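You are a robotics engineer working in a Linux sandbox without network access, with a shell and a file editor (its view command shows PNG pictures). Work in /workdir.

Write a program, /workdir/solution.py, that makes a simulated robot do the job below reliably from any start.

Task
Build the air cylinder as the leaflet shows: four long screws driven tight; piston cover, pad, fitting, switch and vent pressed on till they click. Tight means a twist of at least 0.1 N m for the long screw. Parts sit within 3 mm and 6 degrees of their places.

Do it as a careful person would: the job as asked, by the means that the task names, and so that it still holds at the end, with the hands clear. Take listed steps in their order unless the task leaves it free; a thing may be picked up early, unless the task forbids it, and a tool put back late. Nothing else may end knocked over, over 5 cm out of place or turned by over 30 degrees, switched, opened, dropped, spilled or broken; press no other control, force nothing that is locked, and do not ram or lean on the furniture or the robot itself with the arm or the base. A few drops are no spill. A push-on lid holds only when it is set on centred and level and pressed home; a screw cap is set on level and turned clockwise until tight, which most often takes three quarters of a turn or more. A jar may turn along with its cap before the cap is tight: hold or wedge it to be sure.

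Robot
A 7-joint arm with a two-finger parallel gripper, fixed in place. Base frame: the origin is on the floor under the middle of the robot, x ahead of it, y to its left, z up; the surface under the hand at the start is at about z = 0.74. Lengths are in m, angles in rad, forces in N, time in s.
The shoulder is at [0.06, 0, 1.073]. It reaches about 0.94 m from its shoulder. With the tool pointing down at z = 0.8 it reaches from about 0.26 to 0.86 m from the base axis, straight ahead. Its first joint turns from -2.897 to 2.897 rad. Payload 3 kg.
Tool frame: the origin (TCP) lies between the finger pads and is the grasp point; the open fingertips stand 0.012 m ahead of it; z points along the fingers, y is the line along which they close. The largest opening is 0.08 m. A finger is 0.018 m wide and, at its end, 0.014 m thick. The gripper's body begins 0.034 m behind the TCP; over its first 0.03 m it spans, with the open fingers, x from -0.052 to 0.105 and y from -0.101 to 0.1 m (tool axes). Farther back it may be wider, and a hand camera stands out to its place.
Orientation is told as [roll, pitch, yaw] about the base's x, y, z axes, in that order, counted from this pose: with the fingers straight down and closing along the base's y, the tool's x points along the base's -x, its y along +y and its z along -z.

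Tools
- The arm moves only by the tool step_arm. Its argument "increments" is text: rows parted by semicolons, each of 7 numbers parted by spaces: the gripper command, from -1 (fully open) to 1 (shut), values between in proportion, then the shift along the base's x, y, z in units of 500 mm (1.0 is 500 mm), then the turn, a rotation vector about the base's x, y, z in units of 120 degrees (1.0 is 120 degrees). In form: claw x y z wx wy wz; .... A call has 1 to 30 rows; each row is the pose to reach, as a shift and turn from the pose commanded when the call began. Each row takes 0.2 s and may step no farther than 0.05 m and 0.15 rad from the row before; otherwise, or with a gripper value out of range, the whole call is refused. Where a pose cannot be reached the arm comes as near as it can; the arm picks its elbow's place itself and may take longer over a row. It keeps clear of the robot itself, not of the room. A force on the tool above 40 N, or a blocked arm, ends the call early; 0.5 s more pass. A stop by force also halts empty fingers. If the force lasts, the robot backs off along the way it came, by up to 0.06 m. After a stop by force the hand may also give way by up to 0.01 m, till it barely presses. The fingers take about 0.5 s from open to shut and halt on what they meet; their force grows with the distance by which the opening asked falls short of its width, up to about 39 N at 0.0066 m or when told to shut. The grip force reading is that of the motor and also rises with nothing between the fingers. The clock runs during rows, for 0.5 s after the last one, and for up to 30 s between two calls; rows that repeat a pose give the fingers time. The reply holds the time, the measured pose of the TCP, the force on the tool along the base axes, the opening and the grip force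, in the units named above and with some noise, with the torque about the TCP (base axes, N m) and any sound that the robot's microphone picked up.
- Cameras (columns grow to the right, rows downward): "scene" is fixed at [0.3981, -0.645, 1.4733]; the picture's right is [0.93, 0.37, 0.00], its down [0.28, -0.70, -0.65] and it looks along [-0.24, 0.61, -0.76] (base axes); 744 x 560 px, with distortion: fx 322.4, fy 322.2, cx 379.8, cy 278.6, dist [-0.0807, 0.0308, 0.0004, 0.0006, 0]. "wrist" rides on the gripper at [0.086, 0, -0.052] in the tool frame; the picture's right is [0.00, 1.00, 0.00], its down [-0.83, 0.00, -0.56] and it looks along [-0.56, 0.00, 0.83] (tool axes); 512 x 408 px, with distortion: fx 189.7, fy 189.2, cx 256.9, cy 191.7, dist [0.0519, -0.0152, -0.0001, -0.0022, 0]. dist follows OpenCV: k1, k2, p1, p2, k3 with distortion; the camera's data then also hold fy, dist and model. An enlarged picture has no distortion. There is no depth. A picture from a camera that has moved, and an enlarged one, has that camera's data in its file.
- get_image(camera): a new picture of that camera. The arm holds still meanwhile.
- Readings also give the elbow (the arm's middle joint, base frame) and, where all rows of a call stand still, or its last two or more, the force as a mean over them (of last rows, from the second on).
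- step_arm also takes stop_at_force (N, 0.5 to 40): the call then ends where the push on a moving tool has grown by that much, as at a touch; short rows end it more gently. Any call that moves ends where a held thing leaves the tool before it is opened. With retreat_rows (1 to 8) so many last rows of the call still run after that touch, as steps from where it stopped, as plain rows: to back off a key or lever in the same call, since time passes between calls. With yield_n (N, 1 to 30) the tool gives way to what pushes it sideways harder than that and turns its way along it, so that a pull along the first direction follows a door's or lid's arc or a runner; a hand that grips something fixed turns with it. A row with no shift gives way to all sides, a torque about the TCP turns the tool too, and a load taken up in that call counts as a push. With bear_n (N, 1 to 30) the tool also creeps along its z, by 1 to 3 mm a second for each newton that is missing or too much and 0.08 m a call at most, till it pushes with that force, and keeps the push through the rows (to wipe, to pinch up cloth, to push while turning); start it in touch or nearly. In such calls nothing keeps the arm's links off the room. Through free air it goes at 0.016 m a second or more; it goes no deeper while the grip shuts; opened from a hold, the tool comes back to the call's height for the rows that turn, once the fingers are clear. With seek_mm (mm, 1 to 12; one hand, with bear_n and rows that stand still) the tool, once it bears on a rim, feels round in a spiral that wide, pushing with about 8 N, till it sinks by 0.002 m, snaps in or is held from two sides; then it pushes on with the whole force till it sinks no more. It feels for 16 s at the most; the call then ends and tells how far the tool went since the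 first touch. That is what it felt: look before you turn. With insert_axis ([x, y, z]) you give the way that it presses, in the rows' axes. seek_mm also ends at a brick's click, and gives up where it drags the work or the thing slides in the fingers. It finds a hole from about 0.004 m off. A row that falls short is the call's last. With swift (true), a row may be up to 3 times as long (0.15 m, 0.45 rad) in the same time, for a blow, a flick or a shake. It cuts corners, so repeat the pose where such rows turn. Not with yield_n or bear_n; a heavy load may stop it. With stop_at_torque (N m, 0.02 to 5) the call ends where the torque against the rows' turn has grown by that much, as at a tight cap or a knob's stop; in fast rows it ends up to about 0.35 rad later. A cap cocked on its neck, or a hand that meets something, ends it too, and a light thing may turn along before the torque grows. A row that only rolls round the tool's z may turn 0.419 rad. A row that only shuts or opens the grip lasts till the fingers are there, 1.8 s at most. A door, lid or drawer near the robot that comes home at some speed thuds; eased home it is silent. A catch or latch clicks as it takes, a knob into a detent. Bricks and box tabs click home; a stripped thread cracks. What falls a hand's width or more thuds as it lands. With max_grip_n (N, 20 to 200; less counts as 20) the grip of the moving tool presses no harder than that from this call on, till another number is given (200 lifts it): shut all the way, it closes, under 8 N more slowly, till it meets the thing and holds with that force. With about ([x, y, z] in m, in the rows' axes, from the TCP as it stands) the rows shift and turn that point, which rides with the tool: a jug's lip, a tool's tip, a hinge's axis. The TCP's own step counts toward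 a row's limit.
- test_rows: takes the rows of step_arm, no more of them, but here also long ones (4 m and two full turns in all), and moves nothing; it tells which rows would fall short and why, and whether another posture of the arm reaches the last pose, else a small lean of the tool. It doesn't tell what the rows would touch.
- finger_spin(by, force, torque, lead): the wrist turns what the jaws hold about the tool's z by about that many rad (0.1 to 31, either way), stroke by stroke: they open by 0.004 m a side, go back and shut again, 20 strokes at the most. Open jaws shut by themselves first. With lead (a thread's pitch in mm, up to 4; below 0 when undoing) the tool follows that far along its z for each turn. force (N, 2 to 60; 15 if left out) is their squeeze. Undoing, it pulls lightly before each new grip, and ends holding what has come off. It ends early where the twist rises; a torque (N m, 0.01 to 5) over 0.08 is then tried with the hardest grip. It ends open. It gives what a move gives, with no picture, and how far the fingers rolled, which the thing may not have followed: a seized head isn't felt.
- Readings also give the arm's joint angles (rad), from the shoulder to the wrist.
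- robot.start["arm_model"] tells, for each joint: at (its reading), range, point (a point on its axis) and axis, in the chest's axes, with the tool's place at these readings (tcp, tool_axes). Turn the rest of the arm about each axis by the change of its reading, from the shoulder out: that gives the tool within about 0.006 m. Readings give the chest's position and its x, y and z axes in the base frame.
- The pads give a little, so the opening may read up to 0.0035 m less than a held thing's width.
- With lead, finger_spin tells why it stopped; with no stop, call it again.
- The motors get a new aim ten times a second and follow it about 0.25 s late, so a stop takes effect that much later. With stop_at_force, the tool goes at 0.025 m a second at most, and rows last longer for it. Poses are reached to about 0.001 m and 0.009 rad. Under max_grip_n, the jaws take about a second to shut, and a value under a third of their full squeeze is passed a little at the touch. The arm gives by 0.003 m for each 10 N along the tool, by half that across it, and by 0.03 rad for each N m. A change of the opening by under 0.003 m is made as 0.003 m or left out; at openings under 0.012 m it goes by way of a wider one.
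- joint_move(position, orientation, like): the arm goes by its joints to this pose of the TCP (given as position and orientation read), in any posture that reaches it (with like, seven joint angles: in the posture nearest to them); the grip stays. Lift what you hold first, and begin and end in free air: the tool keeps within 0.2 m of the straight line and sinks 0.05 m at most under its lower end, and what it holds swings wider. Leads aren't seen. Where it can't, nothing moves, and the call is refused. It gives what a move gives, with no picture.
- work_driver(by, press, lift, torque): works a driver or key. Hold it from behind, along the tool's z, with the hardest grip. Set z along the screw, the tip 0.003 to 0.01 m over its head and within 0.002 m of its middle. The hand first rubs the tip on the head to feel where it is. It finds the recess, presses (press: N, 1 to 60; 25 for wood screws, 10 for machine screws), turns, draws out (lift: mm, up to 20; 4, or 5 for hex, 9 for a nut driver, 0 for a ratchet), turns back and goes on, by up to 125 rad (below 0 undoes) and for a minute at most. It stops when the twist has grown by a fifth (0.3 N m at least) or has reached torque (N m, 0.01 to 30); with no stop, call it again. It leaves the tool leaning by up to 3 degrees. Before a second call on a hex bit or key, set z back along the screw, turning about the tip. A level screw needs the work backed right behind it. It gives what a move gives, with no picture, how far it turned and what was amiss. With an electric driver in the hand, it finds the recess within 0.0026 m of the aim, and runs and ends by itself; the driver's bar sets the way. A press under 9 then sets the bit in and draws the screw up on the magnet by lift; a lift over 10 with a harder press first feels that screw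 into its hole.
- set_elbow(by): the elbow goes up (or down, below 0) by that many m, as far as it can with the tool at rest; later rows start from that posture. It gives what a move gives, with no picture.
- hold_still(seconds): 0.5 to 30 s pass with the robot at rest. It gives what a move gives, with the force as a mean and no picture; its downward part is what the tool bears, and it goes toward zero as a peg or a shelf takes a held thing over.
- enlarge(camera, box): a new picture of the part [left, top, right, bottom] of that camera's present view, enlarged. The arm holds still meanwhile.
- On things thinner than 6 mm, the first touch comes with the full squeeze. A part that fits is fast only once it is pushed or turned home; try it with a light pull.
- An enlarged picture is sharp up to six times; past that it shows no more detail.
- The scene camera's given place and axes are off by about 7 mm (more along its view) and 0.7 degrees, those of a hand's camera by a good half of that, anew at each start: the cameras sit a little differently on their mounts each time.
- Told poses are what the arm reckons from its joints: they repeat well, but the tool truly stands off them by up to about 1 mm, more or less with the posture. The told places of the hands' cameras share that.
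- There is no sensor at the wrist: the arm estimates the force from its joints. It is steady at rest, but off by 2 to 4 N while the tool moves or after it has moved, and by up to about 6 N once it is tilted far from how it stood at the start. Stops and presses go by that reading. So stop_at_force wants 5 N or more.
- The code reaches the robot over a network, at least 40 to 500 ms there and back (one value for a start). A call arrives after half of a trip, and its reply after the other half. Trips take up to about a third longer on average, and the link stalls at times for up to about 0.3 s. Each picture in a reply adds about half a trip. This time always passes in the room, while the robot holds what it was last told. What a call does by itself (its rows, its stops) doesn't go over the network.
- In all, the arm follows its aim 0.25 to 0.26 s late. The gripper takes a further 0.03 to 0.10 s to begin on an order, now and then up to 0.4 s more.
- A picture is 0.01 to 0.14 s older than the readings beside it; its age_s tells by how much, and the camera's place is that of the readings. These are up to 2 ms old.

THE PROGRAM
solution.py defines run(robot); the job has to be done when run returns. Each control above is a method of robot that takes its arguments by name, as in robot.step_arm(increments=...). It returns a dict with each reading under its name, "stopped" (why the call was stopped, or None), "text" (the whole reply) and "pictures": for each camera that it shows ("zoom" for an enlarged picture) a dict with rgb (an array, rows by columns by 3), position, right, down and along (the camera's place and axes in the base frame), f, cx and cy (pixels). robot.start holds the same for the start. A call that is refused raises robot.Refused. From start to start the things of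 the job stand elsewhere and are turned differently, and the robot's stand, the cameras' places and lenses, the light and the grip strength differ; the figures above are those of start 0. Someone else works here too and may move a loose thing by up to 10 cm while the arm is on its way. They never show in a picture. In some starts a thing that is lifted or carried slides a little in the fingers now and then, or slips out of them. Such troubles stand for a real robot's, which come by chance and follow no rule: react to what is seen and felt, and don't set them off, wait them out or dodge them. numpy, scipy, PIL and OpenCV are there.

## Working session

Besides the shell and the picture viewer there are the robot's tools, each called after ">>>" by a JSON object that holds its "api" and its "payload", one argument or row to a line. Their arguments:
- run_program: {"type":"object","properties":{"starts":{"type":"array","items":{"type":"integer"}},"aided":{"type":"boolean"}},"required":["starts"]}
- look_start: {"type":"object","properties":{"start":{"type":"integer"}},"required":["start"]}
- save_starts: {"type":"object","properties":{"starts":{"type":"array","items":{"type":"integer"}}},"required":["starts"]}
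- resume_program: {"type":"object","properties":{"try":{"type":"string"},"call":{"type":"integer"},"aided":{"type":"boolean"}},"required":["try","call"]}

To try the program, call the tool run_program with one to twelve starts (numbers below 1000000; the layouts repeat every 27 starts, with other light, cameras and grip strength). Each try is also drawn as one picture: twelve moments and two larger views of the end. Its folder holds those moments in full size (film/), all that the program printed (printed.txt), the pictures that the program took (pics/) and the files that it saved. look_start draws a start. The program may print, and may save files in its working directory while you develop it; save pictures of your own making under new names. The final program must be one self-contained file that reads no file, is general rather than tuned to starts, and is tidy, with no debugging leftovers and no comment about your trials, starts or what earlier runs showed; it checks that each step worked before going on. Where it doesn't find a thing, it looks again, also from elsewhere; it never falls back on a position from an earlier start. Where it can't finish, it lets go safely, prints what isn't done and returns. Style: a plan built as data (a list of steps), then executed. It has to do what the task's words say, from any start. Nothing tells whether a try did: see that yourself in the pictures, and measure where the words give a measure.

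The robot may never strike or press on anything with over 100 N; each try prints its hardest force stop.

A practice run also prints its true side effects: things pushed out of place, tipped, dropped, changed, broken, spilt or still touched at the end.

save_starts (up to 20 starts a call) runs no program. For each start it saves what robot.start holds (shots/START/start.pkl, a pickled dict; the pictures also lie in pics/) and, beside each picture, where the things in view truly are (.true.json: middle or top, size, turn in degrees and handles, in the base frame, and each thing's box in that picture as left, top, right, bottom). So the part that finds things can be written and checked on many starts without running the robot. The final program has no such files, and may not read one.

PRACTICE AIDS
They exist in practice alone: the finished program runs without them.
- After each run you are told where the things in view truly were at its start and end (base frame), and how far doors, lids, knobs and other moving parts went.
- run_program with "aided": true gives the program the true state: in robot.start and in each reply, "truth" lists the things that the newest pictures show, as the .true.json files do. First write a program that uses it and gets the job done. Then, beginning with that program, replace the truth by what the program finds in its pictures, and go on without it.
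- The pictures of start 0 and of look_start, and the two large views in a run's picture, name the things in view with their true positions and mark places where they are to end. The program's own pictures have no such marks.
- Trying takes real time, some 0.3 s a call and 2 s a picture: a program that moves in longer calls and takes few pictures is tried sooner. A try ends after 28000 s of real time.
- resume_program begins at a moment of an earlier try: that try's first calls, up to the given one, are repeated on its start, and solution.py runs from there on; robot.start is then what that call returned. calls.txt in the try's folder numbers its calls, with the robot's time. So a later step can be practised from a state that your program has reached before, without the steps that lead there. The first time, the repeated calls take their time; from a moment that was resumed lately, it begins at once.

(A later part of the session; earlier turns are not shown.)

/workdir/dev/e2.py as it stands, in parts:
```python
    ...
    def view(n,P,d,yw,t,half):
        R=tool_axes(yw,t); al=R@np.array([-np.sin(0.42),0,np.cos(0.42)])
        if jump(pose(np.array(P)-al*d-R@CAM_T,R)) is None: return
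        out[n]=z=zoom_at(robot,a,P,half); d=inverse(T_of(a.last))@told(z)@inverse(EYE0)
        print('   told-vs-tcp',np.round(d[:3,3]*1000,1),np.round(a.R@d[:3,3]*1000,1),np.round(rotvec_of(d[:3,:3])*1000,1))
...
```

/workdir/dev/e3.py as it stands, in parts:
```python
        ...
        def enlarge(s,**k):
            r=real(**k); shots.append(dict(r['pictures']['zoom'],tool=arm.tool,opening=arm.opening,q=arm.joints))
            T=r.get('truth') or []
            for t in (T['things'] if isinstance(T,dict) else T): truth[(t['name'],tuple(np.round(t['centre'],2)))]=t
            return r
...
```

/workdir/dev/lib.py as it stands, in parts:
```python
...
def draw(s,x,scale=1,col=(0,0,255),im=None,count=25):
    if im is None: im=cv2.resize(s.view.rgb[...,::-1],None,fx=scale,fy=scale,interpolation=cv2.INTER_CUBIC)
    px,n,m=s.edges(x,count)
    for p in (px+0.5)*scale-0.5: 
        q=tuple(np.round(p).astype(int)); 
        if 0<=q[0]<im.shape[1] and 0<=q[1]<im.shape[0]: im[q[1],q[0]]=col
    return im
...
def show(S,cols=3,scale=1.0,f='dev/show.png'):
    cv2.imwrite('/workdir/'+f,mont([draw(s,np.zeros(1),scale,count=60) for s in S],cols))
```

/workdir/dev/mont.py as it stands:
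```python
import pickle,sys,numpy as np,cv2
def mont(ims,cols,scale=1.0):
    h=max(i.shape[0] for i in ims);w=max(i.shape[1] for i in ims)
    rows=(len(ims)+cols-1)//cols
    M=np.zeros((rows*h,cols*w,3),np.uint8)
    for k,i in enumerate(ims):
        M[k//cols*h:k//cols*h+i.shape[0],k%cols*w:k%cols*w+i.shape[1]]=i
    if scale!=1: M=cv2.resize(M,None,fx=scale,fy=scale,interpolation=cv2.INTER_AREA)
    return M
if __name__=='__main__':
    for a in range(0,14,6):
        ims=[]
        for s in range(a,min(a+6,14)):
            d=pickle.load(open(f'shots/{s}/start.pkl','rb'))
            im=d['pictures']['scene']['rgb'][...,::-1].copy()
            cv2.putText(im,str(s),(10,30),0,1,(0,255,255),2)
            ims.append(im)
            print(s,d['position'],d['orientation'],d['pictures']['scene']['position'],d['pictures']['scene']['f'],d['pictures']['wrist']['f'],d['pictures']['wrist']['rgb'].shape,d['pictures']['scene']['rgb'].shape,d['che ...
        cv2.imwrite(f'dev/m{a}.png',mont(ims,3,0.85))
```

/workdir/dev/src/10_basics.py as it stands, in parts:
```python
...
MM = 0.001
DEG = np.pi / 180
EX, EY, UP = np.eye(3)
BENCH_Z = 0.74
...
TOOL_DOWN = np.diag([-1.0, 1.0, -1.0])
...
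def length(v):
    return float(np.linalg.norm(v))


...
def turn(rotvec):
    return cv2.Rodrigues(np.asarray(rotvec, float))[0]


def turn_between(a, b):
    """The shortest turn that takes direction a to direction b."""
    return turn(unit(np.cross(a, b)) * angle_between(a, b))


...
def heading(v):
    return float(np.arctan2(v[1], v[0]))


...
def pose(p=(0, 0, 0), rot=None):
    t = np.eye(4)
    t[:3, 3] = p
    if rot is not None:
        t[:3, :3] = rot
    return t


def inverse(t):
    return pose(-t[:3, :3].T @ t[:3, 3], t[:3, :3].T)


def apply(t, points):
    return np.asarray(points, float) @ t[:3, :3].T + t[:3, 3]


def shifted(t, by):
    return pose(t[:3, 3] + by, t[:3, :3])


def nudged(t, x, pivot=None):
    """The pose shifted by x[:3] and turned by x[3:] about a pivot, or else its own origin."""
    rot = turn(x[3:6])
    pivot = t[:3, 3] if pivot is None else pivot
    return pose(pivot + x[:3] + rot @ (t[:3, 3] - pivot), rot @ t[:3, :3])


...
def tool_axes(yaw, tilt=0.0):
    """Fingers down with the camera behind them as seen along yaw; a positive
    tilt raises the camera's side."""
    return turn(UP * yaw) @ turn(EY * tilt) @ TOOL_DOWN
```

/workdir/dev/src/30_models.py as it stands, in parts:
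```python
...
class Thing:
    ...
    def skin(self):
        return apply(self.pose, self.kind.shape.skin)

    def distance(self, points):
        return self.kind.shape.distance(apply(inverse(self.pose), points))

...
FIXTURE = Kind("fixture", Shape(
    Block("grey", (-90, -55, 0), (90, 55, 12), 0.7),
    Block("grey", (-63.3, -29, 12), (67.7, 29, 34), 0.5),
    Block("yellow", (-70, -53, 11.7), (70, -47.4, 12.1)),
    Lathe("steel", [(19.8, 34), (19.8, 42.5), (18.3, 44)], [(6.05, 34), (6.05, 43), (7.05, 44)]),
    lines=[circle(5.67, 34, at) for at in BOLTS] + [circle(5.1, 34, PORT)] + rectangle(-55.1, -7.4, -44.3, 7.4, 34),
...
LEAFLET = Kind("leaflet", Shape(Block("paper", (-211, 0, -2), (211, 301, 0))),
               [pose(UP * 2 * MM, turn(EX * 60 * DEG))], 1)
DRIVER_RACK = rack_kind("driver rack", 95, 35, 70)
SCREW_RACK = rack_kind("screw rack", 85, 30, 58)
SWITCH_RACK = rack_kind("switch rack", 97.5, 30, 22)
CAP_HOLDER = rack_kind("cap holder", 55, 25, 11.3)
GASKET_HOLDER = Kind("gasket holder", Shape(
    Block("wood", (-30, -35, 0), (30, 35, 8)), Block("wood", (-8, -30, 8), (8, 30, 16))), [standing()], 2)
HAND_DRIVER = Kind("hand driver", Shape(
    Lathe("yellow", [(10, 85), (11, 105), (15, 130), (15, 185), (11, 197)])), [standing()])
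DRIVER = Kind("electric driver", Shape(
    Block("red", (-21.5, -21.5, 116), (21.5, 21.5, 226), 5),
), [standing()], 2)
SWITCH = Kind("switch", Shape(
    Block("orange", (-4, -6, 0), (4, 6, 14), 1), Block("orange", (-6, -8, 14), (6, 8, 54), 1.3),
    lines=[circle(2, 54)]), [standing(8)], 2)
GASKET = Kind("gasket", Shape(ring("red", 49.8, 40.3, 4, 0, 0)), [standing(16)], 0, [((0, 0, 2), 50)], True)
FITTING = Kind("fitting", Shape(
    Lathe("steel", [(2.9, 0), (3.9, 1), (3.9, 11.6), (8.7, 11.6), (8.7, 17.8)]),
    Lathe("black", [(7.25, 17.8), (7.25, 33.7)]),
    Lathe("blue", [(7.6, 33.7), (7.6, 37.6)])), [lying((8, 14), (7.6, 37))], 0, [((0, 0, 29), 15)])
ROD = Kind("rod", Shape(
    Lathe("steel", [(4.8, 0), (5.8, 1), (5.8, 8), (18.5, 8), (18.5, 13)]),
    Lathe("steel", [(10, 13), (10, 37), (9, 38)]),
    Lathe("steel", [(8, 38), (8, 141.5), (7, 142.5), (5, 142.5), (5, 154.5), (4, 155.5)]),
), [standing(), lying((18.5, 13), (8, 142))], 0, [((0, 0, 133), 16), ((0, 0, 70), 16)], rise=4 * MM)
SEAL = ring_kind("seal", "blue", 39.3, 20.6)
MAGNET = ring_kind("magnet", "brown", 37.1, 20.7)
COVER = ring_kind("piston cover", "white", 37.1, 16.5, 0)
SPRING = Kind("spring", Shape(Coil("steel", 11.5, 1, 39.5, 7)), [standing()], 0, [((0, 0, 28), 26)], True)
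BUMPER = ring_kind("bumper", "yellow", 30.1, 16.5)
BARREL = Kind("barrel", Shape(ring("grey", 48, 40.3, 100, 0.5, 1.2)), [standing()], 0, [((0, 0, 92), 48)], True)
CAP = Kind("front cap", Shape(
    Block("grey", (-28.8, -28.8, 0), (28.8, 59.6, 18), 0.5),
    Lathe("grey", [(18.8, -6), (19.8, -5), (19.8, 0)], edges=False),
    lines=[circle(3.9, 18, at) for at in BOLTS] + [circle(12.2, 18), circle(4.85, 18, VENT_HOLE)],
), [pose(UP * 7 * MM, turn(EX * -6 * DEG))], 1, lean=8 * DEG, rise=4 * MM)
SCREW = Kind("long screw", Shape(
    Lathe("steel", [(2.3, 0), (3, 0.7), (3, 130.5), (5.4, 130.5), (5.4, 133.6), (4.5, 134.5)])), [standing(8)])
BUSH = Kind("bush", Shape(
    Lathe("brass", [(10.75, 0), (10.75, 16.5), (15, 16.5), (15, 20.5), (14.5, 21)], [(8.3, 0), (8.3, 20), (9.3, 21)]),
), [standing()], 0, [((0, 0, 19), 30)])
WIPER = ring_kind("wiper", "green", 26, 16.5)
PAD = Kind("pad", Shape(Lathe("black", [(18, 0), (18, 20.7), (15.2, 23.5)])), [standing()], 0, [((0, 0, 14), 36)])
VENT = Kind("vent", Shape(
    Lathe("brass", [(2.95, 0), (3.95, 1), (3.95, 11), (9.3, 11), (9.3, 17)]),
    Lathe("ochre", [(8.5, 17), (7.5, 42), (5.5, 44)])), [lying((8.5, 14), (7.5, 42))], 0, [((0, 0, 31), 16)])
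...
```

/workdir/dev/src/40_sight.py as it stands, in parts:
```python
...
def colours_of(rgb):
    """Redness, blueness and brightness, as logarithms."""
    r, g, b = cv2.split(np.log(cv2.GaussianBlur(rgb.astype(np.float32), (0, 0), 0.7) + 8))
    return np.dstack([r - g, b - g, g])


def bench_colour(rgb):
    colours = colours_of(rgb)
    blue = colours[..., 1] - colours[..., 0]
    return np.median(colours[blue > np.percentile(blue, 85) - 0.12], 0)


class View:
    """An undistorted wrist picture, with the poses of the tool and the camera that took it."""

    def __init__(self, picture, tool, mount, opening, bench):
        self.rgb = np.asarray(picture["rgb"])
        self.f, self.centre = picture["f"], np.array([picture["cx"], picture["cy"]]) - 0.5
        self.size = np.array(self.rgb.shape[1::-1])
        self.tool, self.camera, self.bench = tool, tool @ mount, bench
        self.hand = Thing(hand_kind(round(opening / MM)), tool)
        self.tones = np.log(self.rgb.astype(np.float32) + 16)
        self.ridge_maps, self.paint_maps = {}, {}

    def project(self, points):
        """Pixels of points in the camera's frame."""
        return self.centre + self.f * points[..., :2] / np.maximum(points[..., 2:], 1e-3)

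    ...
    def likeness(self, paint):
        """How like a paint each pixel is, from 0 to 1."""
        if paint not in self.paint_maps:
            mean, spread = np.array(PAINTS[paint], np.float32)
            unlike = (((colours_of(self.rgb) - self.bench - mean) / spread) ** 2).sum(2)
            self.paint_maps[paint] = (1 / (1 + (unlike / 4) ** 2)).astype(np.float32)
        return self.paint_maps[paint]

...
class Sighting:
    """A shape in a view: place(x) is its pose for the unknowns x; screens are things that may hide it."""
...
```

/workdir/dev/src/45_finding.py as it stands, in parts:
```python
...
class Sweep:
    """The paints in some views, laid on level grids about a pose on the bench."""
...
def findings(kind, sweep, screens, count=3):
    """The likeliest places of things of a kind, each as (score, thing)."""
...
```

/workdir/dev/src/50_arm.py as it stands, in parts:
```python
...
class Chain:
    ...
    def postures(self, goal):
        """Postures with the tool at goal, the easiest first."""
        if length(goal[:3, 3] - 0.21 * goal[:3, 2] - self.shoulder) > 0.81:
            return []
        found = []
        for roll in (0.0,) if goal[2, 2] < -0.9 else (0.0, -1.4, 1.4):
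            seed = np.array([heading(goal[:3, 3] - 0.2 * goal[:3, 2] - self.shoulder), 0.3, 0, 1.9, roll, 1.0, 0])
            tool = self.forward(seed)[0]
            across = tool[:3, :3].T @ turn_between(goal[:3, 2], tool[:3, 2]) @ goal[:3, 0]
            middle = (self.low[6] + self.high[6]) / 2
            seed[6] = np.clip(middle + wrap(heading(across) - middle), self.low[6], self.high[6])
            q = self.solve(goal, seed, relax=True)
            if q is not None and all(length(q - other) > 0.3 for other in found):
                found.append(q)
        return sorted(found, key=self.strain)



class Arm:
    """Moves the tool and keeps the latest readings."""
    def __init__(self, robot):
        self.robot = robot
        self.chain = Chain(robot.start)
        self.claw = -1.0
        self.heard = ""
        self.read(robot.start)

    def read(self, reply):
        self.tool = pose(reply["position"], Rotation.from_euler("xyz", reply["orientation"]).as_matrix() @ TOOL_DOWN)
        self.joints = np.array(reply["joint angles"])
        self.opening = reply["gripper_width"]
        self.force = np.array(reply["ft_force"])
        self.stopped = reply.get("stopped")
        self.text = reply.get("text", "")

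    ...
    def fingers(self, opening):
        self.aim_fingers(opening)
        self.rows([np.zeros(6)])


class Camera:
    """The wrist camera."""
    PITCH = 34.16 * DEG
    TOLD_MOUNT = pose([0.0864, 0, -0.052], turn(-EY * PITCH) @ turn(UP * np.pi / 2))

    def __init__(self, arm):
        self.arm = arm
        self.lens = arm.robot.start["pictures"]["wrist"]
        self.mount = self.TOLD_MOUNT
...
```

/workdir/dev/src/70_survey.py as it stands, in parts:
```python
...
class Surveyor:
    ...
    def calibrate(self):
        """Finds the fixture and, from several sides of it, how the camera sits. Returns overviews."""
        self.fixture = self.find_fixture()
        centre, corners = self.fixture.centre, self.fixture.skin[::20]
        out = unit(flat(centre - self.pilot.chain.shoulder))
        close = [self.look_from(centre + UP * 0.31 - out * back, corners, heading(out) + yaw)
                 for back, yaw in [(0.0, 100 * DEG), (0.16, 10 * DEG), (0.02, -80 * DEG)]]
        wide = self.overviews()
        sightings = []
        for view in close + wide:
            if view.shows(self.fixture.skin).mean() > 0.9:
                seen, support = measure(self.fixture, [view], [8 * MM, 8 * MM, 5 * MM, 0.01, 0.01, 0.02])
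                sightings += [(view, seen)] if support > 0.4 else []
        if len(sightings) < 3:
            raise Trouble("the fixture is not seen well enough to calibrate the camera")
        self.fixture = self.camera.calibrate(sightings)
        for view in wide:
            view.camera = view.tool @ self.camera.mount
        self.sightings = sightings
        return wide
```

```bash
cd /workdir; python3 - <<'E'
p='dev/src/40_sight.py'; s=open(p).read()
s=s.replace('''    """An undistorted wrist picture, with the poses of the tool and the camera that took it."""

    def __init__(self, picture, tool, mount, opening, bench):''','''    """An undistorted wrist picture, with the poses of the camera that took it and of the tool."""

    def __init__(self, picture, camera, tool, opening, bench):''')
s=s.replace("self.tool, self.camera, self.bench = tool, tool @ mount, bench","self.camera, self.tool, self.bench = camera, tool, bench")
open(p,'w').write(s)
p='dev/src/50_arm.py'; s=open(p).read()
a=s.index('class Camera:')
s=s[:a]+'''def told_pose(picture):
    axes = np.stack([picture["right"], picture["down"], picture["along"]], 1)
    return pose(picture["position"], Rotation.from_matrix(axes).as_matrix())


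class Camera:
    """The wrist camera."""
    PITCH = 34.16 * DEG
    AXES = turn(-EY * PITCH) @ turn(UP * np.pi / 2)

    def __init__(self, arm):
        self.arm = arm
        self.lens = arm.robot.start["pictures"]["wrist"]
        self.told_mount = pose(apply(inverse(arm.tool), self.lens["position"]), self.AXES)
        self.error = pose()         # where the camera truly is, seen from where it is told to be
        self.bench = None
        self.pairs = []             # readings of the tool, each with the camera's told pose

    @property
    def mount(self):
        return self.told_mount @ self.error

    def box(self, points):
        """The part of the picture that holds the points."""
        lens = self.lens
        size = np.array(lens["rgb"].shape[1::-1])
        seen = apply(inverse(self.arm.tool @ self.mount), points)
        rays = np.clip(seen[:, :2] / np.maximum(seen[:, 2:], 1e-3), -1.3, 1.3)
        matrix = np.array([[lens["f"], 0, lens["cx"]], [0, lens.get("fy", lens["f"]), lens["cy"]], [0, 0, 1]])
        pixels = cv2.projectPoints(np.c_[rays, np.ones(len(rays))], np.zeros(3), np.zeros(3), matrix,
                                   np.array(lens.get("dist", np.zeros(5)), float))[0][:, 0]
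        low, high = np.clip([pixels.min(0), pixels.max(0)], 0, size)
        half = size / 2 * np.clip(((high - low) / size).max(), 1 / 6, 1)
        middle = np.clip((low + high) / 2, half, size - half)
        return [int(round(value)) for value in [*(middle - half), *(middle + half)]]

    def look(self, points, margin=10 * MM):
        """An enlarged view of the points and a margin about them."""
        points = np.vstack([np.atleast_2d(points) + margin * way for way in [*np.eye(3), *-np.eye(3)]])
        picture = self.arm.robot.enlarge(camera="wrist", box=self.box(points))["pictures"]["zoom"]
        told = told_pose(picture)
        self.pairs.append((self.arm.tool, told))
        if self.bench is None:
            self.bench = bench_colour(picture["rgb"])
        return View(picture, told @ self.error, told @ inverse(self.told_mount), self.arm.opening, self.bench)

    def facing(self, place, target, yaw):
        """The tool's pose at which the camera stands at a place and sees the target clear of the fingers."""
        rot = turn_between(-UP, target - place) @ tool_axes(yaw, self.PITCH - 14 * DEG)
        return pose(place - rot @ self.mount[:3, 3], rot)

    def calibrate(self, sightings):
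        """Finds how the camera truly sits from several (view, fixture as measured in it). Returns the fixture."""
        points = FIXTURE.shape.skin[::40]
        first = sightings[0][1]

        def misfit(x):
            error, fixture = nudged(pose(), x[:6]), nudged(first.pose, x[6:])
            gaps = [view.project(apply(inverse(view.camera @ error) @ fixture, points))
                    - view.pixels(apply(seen.pose, points)) for view, seen in sightings]
            level = np.r_[(fixture[2, 3] - BENCH_Z) / MM, fixture[:2, 2] / 0.002]
            return np.r_[np.ravel(gaps) * 2 / len(points) ** 0.5, x[:3] / (6 * MM), x[3:6] / 0.008, level]

        x = least_squares(misfit, np.zeros(12), x_scale=MM).x
        self.error = nudged(pose(), x[:6])
        self.match_readings()
        return Thing(FIXTURE, nudged(first.pose, x[6:]))

    def match_readings(self):
        """Tells the camera's place on the tool from the level offset that the tool's readings have."""
        rows = np.vstack([np.c_[told[:3, :3] @ self.AXES.T, -np.eye(3)[:, :2]] for _, told in self.pairs])
        x = np.linalg.lstsq(rows, np.ravel([told[:3, 3] - tool[:3, 3] for tool, told in self.pairs]), rcond=None)[0]
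        self.told_mount, self.arm.offset = pose(x[:3], self.AXES), np.r_[x[3:], 0]
        self.arm.tool = shifted(self.arm.tool, -self.arm.offset)

'''
s=s.replace('''        self.heard = ""
        self.read(robot.start)
''','''        self.offset = np.zeros(3)
        self.read(robot.start)
''')
s=s.replace('''        self.tool = pose(reply["position"], Rotation.from_euler("xyz", reply["orientation"]).as_matrix() @ TOOL_DOWN)
''','''        rot = Rotation.from_euler("xyz", reply["orientation"]).as_matrix() @ TOOL_DOWN
        self.tool = pose(reply["position"] - self.offset, rot)
''')
s=s.replace('''        return sorted(found, key=self.strain)



''','''        return sorted(found, key=self.strain)


''')
open(p,'w').write(s)
p='dev/src/70_survey.py'; s=open(p).read()
s=s.replace('''            view.camera = view.tool @ self.camera.mount
        self.sightings = sightings
''','''            view.camera = view.camera @ self.camera.error
''')
open(p,'w').write(s)
E
cat >> dev/lib.py <<'E'
KN={'piston rod':ROD,'piston seal':SEAL,'magnet ring':MAGNET,'return spring':SPRING,'bumper ring':BUMPER,'barrel gasket':GASKET,'cylinder barrel':BARREL,'front cap':CAP,'rod bush':BUSH,'piston cover':COVER,'stopper pad':PAD,'air fitting':FITTING,'vent filter':VENT,'piston switch':SWITCH,'long screw':SCREW,'wiper ring':WIPER}
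OLD_MOUNT=pose([0.0864,0,-0.052],Camera.AXES)
SV={int(f.split('start')[1].split('/')[0]):f for f in sorted(glob.glob('/workdir/runs/01[457]_*/sv.pkl'))}
def load(s):
    d=pickle.load(open(SV[s],'rb')); err=inverse(OLD_MOUNT)@d['mount']
    d['views']=[View(z,told(z)@err,z['tool'],z['opening'],d['bench']) for z in d['shots']]
    d['wide']=d['views'][-6:]; d['fix']=Thing(FIXTURE,d['fixture'])
    return d
def overlay(v,things,scale=1,col=(0,0,255)):
    im=cv2.resize(v.rgb[...,::-1],None,fx=scale,fy=scale,interpolation=cv2.INTER_CUBIC)
    for t in things: draw(Sighting(v,t.kind.shape,lambda x:t.pose),np.zeros(1),scale,col,im,40)
    return im
E
cat > dev/t.py <<'E'
from lib import *
for s in sorted(SV):
    d=pickle.load(open(SV[s],'rb'))
    pairs=[(z['tool'],told(z)) for z in d['shots']]
    rows = np.vstack([np.c_[t[:3, :3] @ Camera.AXES.T, -np.eye(3)[:, :2]] for _, t in pairs])
    x,r = np.linalg.lstsq(rows, np.ravel([t[:3, 3] - tool[:3, 3] for tool, t in pairs]), rcond=None)[:2]
    print(s,np.round(x*1000,1),np.round(np.sqrt(r/len(rows))*1000,2),end=' | ')
d=load(22); cv2.imwrite('dev/show.png',mont([v.rgb[...,::-1] for v in d['wide']],3))
E
python3 dev/t.py
```

```text
0 [ 86.4  -0.1 -52.3   0.3   0.9] [0.23] | 1 [ 86.2  -0.  -52.1   0.6  -0.5] [0.21] | 2 [ 86.6  -0.  -52.2  -0.8   0.3] [0.25] | 3 [ 86.4  -0.1 -52.    0.4   1.1] [0.22] | 4 [ 86.3   0.  -51.9  -0.2   0.8] [0.2] | 5 [ 86.5  -0.  -52.1   0.5   0.5] [0.24] | 6 [ 86.5  -0.1 -52.2  -0.6   0.8] [0.41] | 7 [ 86.4   0.1 -51.9   0.3   0.8] [0.34] | 8 [ 86.5  -0.1 -52.2   0.5   0.5] [0.28] | 9 [ 86.5  -0.1 -52.    0.1   0.8] [0.31] | 10 [ 86.5  -0.  -52.1  -0.7  -0.3] [0.24] | 11 [ 86.4   0.2 -52.1  -1.1   0.6] [0.24] | 12 [ 86.4   0.  -52.    0.5   0.7] [0.3] | 13 [ 86.3  -0.  -52.2   0.2   1.2] [0.16] |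 14 [ 86.3  -0.1 -52.1  -0.1  -0.8] [0.21] | 17 [ 86.2   0.  -52.2  -0.6  -0.5] [0.25] | 20 [ 86.4   0.1 -52.2   0.2  -0.7] [0.17] | 22 [ 86.6  -0.  -52.2   0.4   0.8] [0.26] | 24 [ 86.3   0.1 -52.    0.2   1.1] [0.16] | 26 [ 83.9   0.1 -48.6   0.6  -0.6] [0.36] | 
```

View /workdir/dev/show.png

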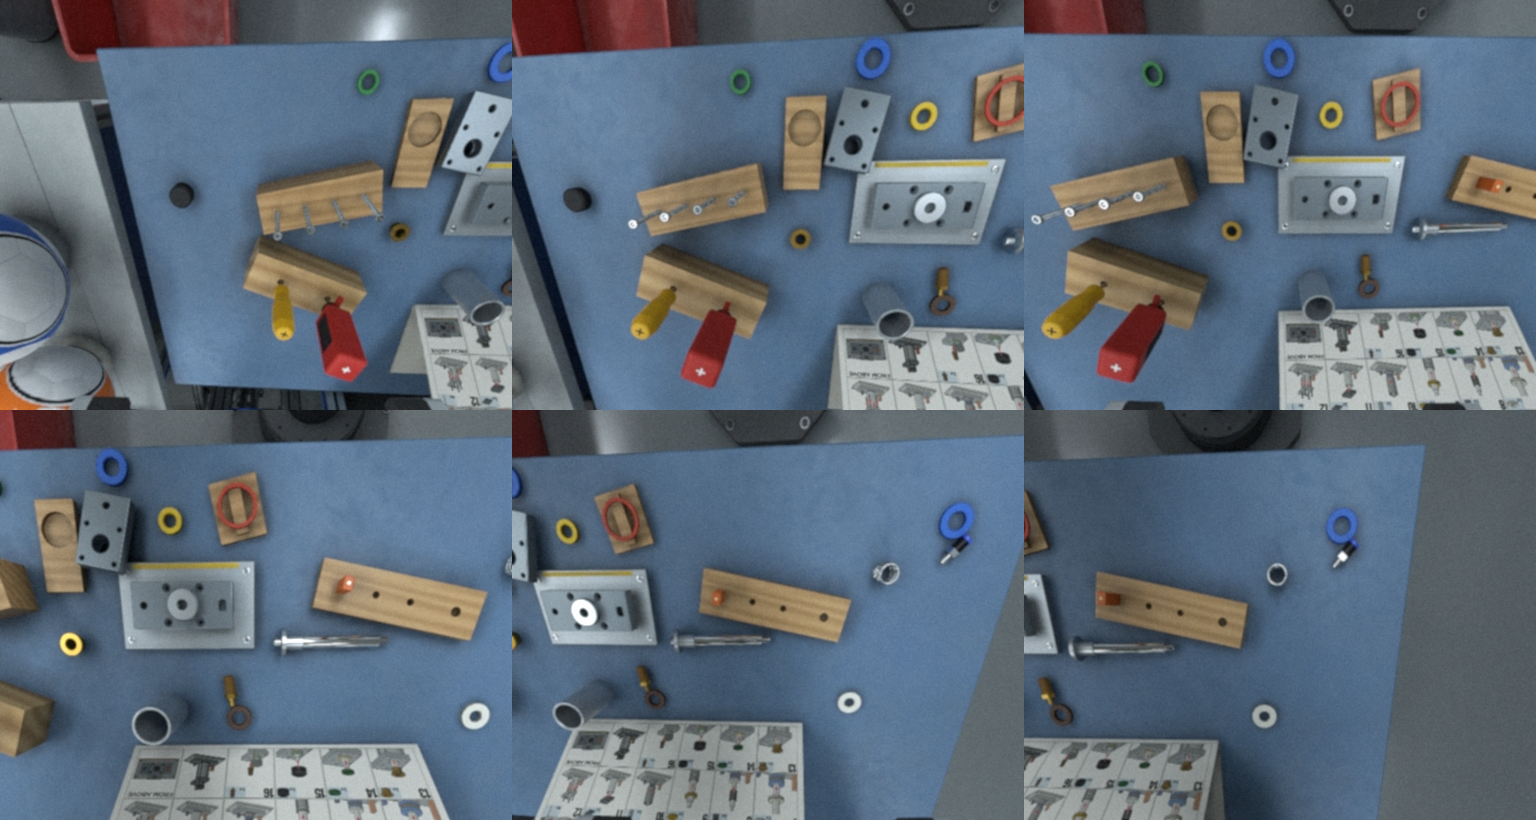

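```bash
cd /workdir; cat > dev/d1.py <<'E'
from lib import *
def overlap(a,b):
    return max((a.distance(b.skin[::3])<-2*MM).mean(),(b.distance(a.skin[::3])<-2*MM).mean()) if length(a.centre-b.centre)<a.kind.shape.radius+b.kind.shape.radius else 0
ims=[]
for s in map(int,sys.argv[1:]):
    d=load(s); F=d['fix']; sw=Sweep(d['wide'],F.pose@pose([0,0.05,0]),(0.72,0.36)); known=[F]; print('start',s)
    for k in [LEAFLET,DRIVER,HAND_DRIVER,DRIVER_RACK,SCREW_RACK,SWITCH_RACK,GASKET_HOLDER,CAP_HOLDER]:
        t0=time.time(); fs=findings(k,sw,known)
        out=[]
        for sc,t in fs:
            l=inverse(F.pose)@t.pose; out.append('%.2f(%d,%d,%d)%s'%(sc,l[0,3]/MM,l[1,3]/MM,heading(l[:3,0])/DEG,'x' if any(overlap(t,o)>.1 for o in known) else ''))
        print(' ',k.name,'%.1fs'%(time.time()-t0),*out)
        fs=[t for sc,t in fs if not any(overlap(t,o)>.1 for o in known)]
        known+=fs[:1]
    ims+=[overlay(d['wide'][i],known) for i in (1,2,4)]
cv2.imwrite('dev/show.png',mont(ims,3))
E
python3 dev/d1.py 22 4 26
```

```text
start 22
  leaflet 0.5s
  electric driver 0.8s 0.11(276,76,119) 0.10(294,63,120) 0.10(296,65,164)
  hand driver 0.4s 0.14(292,77,0)x 0.13(-326,-12,0) 0.12(314,83,0)
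  driver rack 0.5s 0.14(-274,-2,166) 0.11(-312,5,165) 0.08(-360,17,155)
  screw rack 0.3s 0.13(-285,0,171)x 0.11(241,33,96) 0.06(-204,-18,170)x
  switch rack 0.3s 0.17(-269,-10,170)x 0.13(165,-32,91) 0.10(-305,5,171)x
  gasket holder 0.4s 0.46(-69,-115,12) 0.19(-70,-121,102) 0.08(-357,14,152)x
  cap holder 0.3s 0.07(-314,5,19)x 0.05(-348,10,23)x 0.04(-355,8,74)x
start 4
  leaflet 0.4s
  electric driver 0.8s 0.26(219,52,8) 0.12(312,-34,14) 0.08(248,26,141)
  hand driver 0.4s 0.10(356,-59,0) 0.10(-355,-9,0) 0.09(262,29,0)
  driver rack 0.4s 0.17(-309,8,171) 0.09(-327,29,158) 0.06(-397,25,159)
  screw rack 0.3s 0.15(231,-38,178) 0.11(-211,-13,158)x 0.10(-233,-6,163)x
  switch rack 0.3s 0.11(-222,-9,166)x 0.08(-250,2,167)x 0.07(-269,-2,-2)x
  gasket holder 0.3s 0.45(-144,-42,23) 0.06(-393,35,110)x 0.05(-400,34,138)x
  cap holder 0.3s 0.10(-374,29,170)x 0.06(-368,15,14)x 0.05(-246,-2,20)x
start 26
  leaflet 0.4s
  electric driver 0.8s 0.14(321,87,89) 0.11(317,78,61) 0.10(333,91,135)
  hand driver 0.4s 0.17(-296,17,0) 0.16(-269,18,0) 0.15(-325,17,0)
  driver rack 0.5s 0.15(-281,53,170) 0.13(-298,70,161) 0.13(-266,74,160)
  screw rack 0.3s 0.21(-262,50,2)x 0.18(459,3,9) 0.13(230,-33,11)
  switch rack 0.3s 0.35(-286,56,1)x 0.17(-251,55,0)x 0.16(165,-32,88)
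  gasket holder 0.3s 0.08(163,-99,90)x 0.06(-363,58,1)x 0.04(162,-103,64)x
  cap holder 0.3s 0.22(-328,48,-2)x 0.08(-339,69,174)x 0.08(-211,58,37)x
```

View /workdir/dev/show.png

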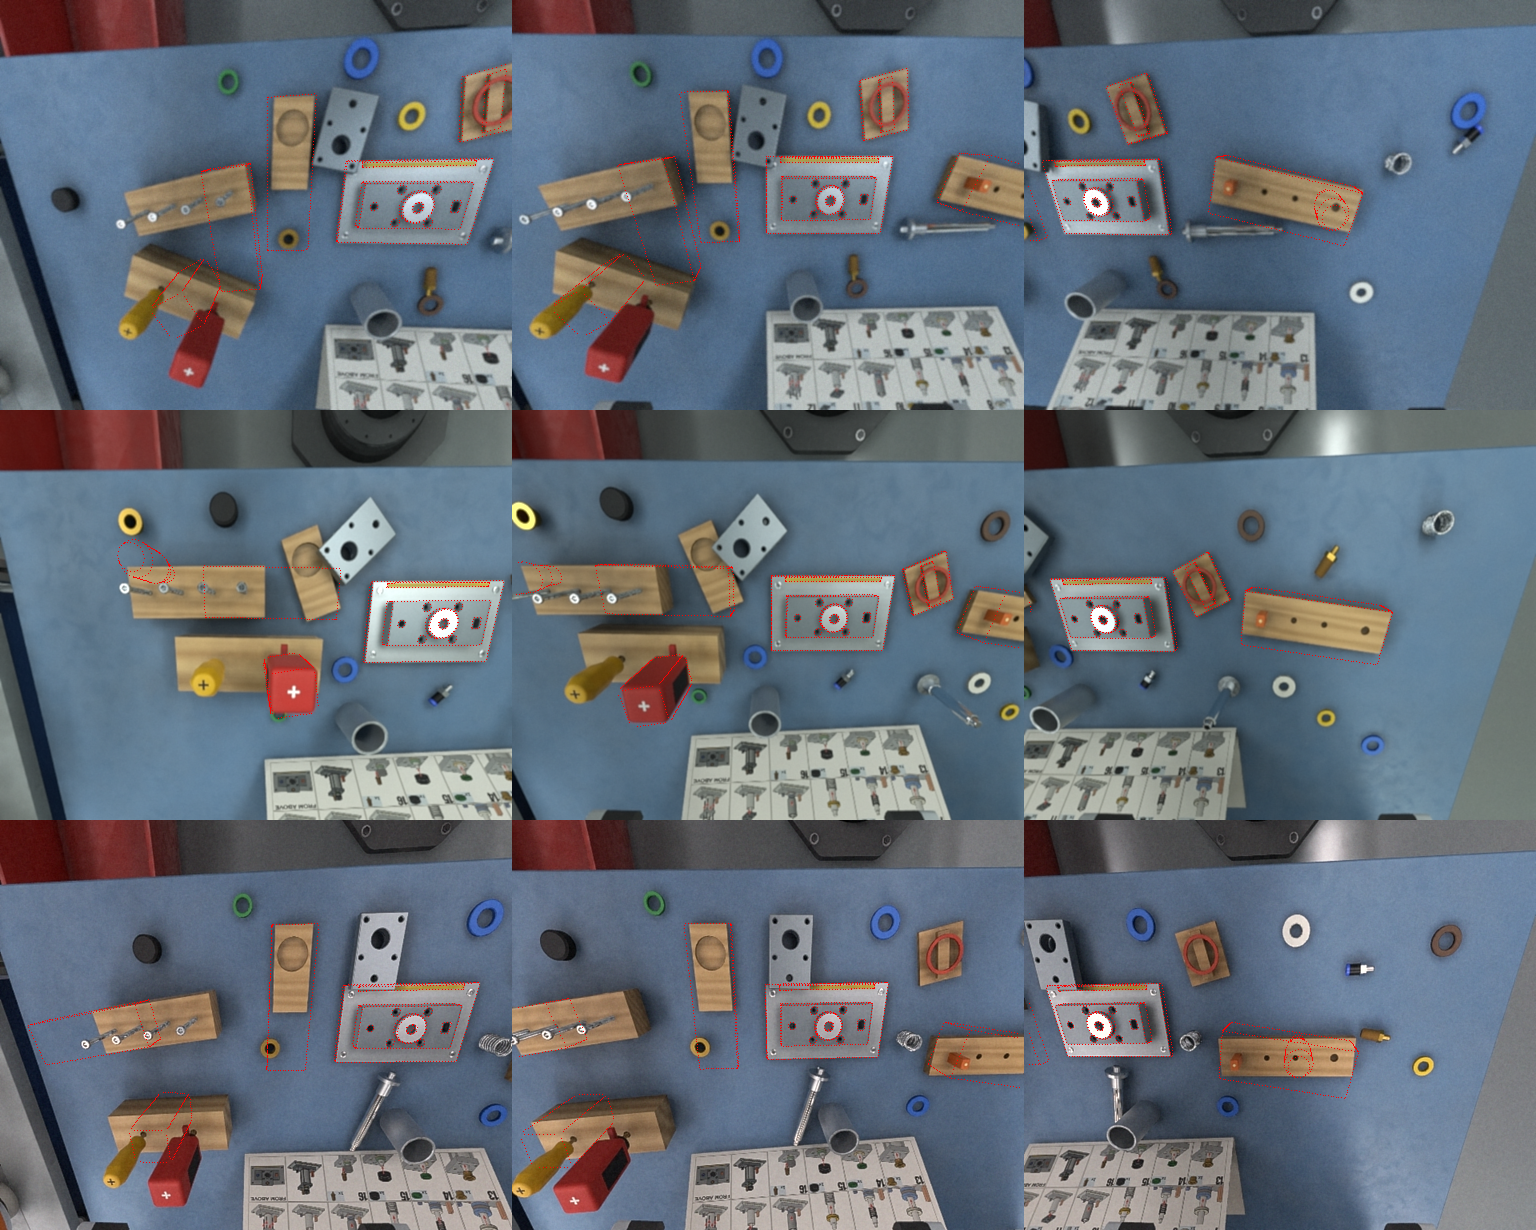

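```bash
cd /workdir; cat > dev/t.py <<'E'
from lib import *
ims=[]
for s,i in [(22,1),(26,1),(4,1)]:
    d=load(s); v=d['wide'][i]
    ims.append(np.dstack([v.likeness('bench'),v.likeness('wood'),v.likeness('red')]))
    c=colours_of(v.rgb)-v.bench
    pts={22:dict(woodtop=(180,200),woodtop2=(290,160),wooddr=(200,290),woodside=(200,268),woodside2=(258,185),red=(198,350),redtop=(180,362),yel=(140,322),paper=(400,332),paper2=(470,360),bench=(100,130),bench2=(280,370)),
     26:dict(woodtop=(200,205),woodtop2=(290,175),wooddr=(200,315),woodside=(170,288),red=(178,345),redtop=(160,362),yel=(105,340),paper=(350,333),paper2=(420,350),bench=(100,130)),
     4:dict(woodtop=(220,170),wooddr=(240,250),woodside=(240,233),redtop=(280,292),red=(290,255),yel=(210,265),paper=(300,350),bench=(100,330))}[s]
    for n,(x,y) in pts.items(): print(s,n,np.round(c[y-1:y+2,x-1:x+2].mean((0,1)),2),end='; ')
    print()
cv2.imwrite('dev/show.png',mont([(i*255).astype(np.uint8) for i in ims],3))
E
python3 dev/t.py
```

```text
22 woodtop [ 0.4  -0.46  0.02]; 22 woodtop2 [ 0.39 -0.49  0.25]; 22 wooddr [ 0.38 -0.49  0.09]; 22 woodside [ 0.34 -0.42 -0.46]; 22 woodside2 [ 0.04 -0.03 -0.53]; 22 red [ 1.27 -0.26 -1.19]; 22 redtop [ 1.09 -0.25 -0.46]; 22 yel [ 0.44 -1.55 -0.14]; 22 paper [ 0.19 -0.21  0.4 ]; 22 paper2 [ 0.2  -0.22  0.55]; 22 bench [ 0.03 -0.02  0.19]; 22 bench2 [-0.02  0.03  0.03]; 
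26 woodtop [ 0.39 -0.47  0.2 ]; 26 woodtop2 [ 0.4 -0.5  0.2]; 26 wooddr [ 0.37 -0.44  0.15]; 26 woodside [ 0.37 -0.46 -0.36]; 26 red [ 1.3  -0.25 -1.09]; 26 redtop [ 1.13 -0.23 -0.54]; 26 yel [ 0.01 -0.02  0.22]; 26 paper [ 0.2  -0.2   0.31]; 26 paper2 [ 0.2  -0.2   0.14]; 26 bench [0.02 0.01 0.07]; 
4 woodtop [ 0.39 -0.49  0.15]; 4 wooddr [ 0.39 -0.51  0.06]; 4 woodside [ 0.37 -0.49  0.25]; 4 redtop [ 1.21 -0.25 -0.5 ]; 4 red [ 1.07 -0.24 -0.65]; 4 yel [ 0.44 -1.42  0.24]; 4 paper [ 0.2  -0.2   0.43]; 4 bench [ 0.   -0.    0.02]; 
```

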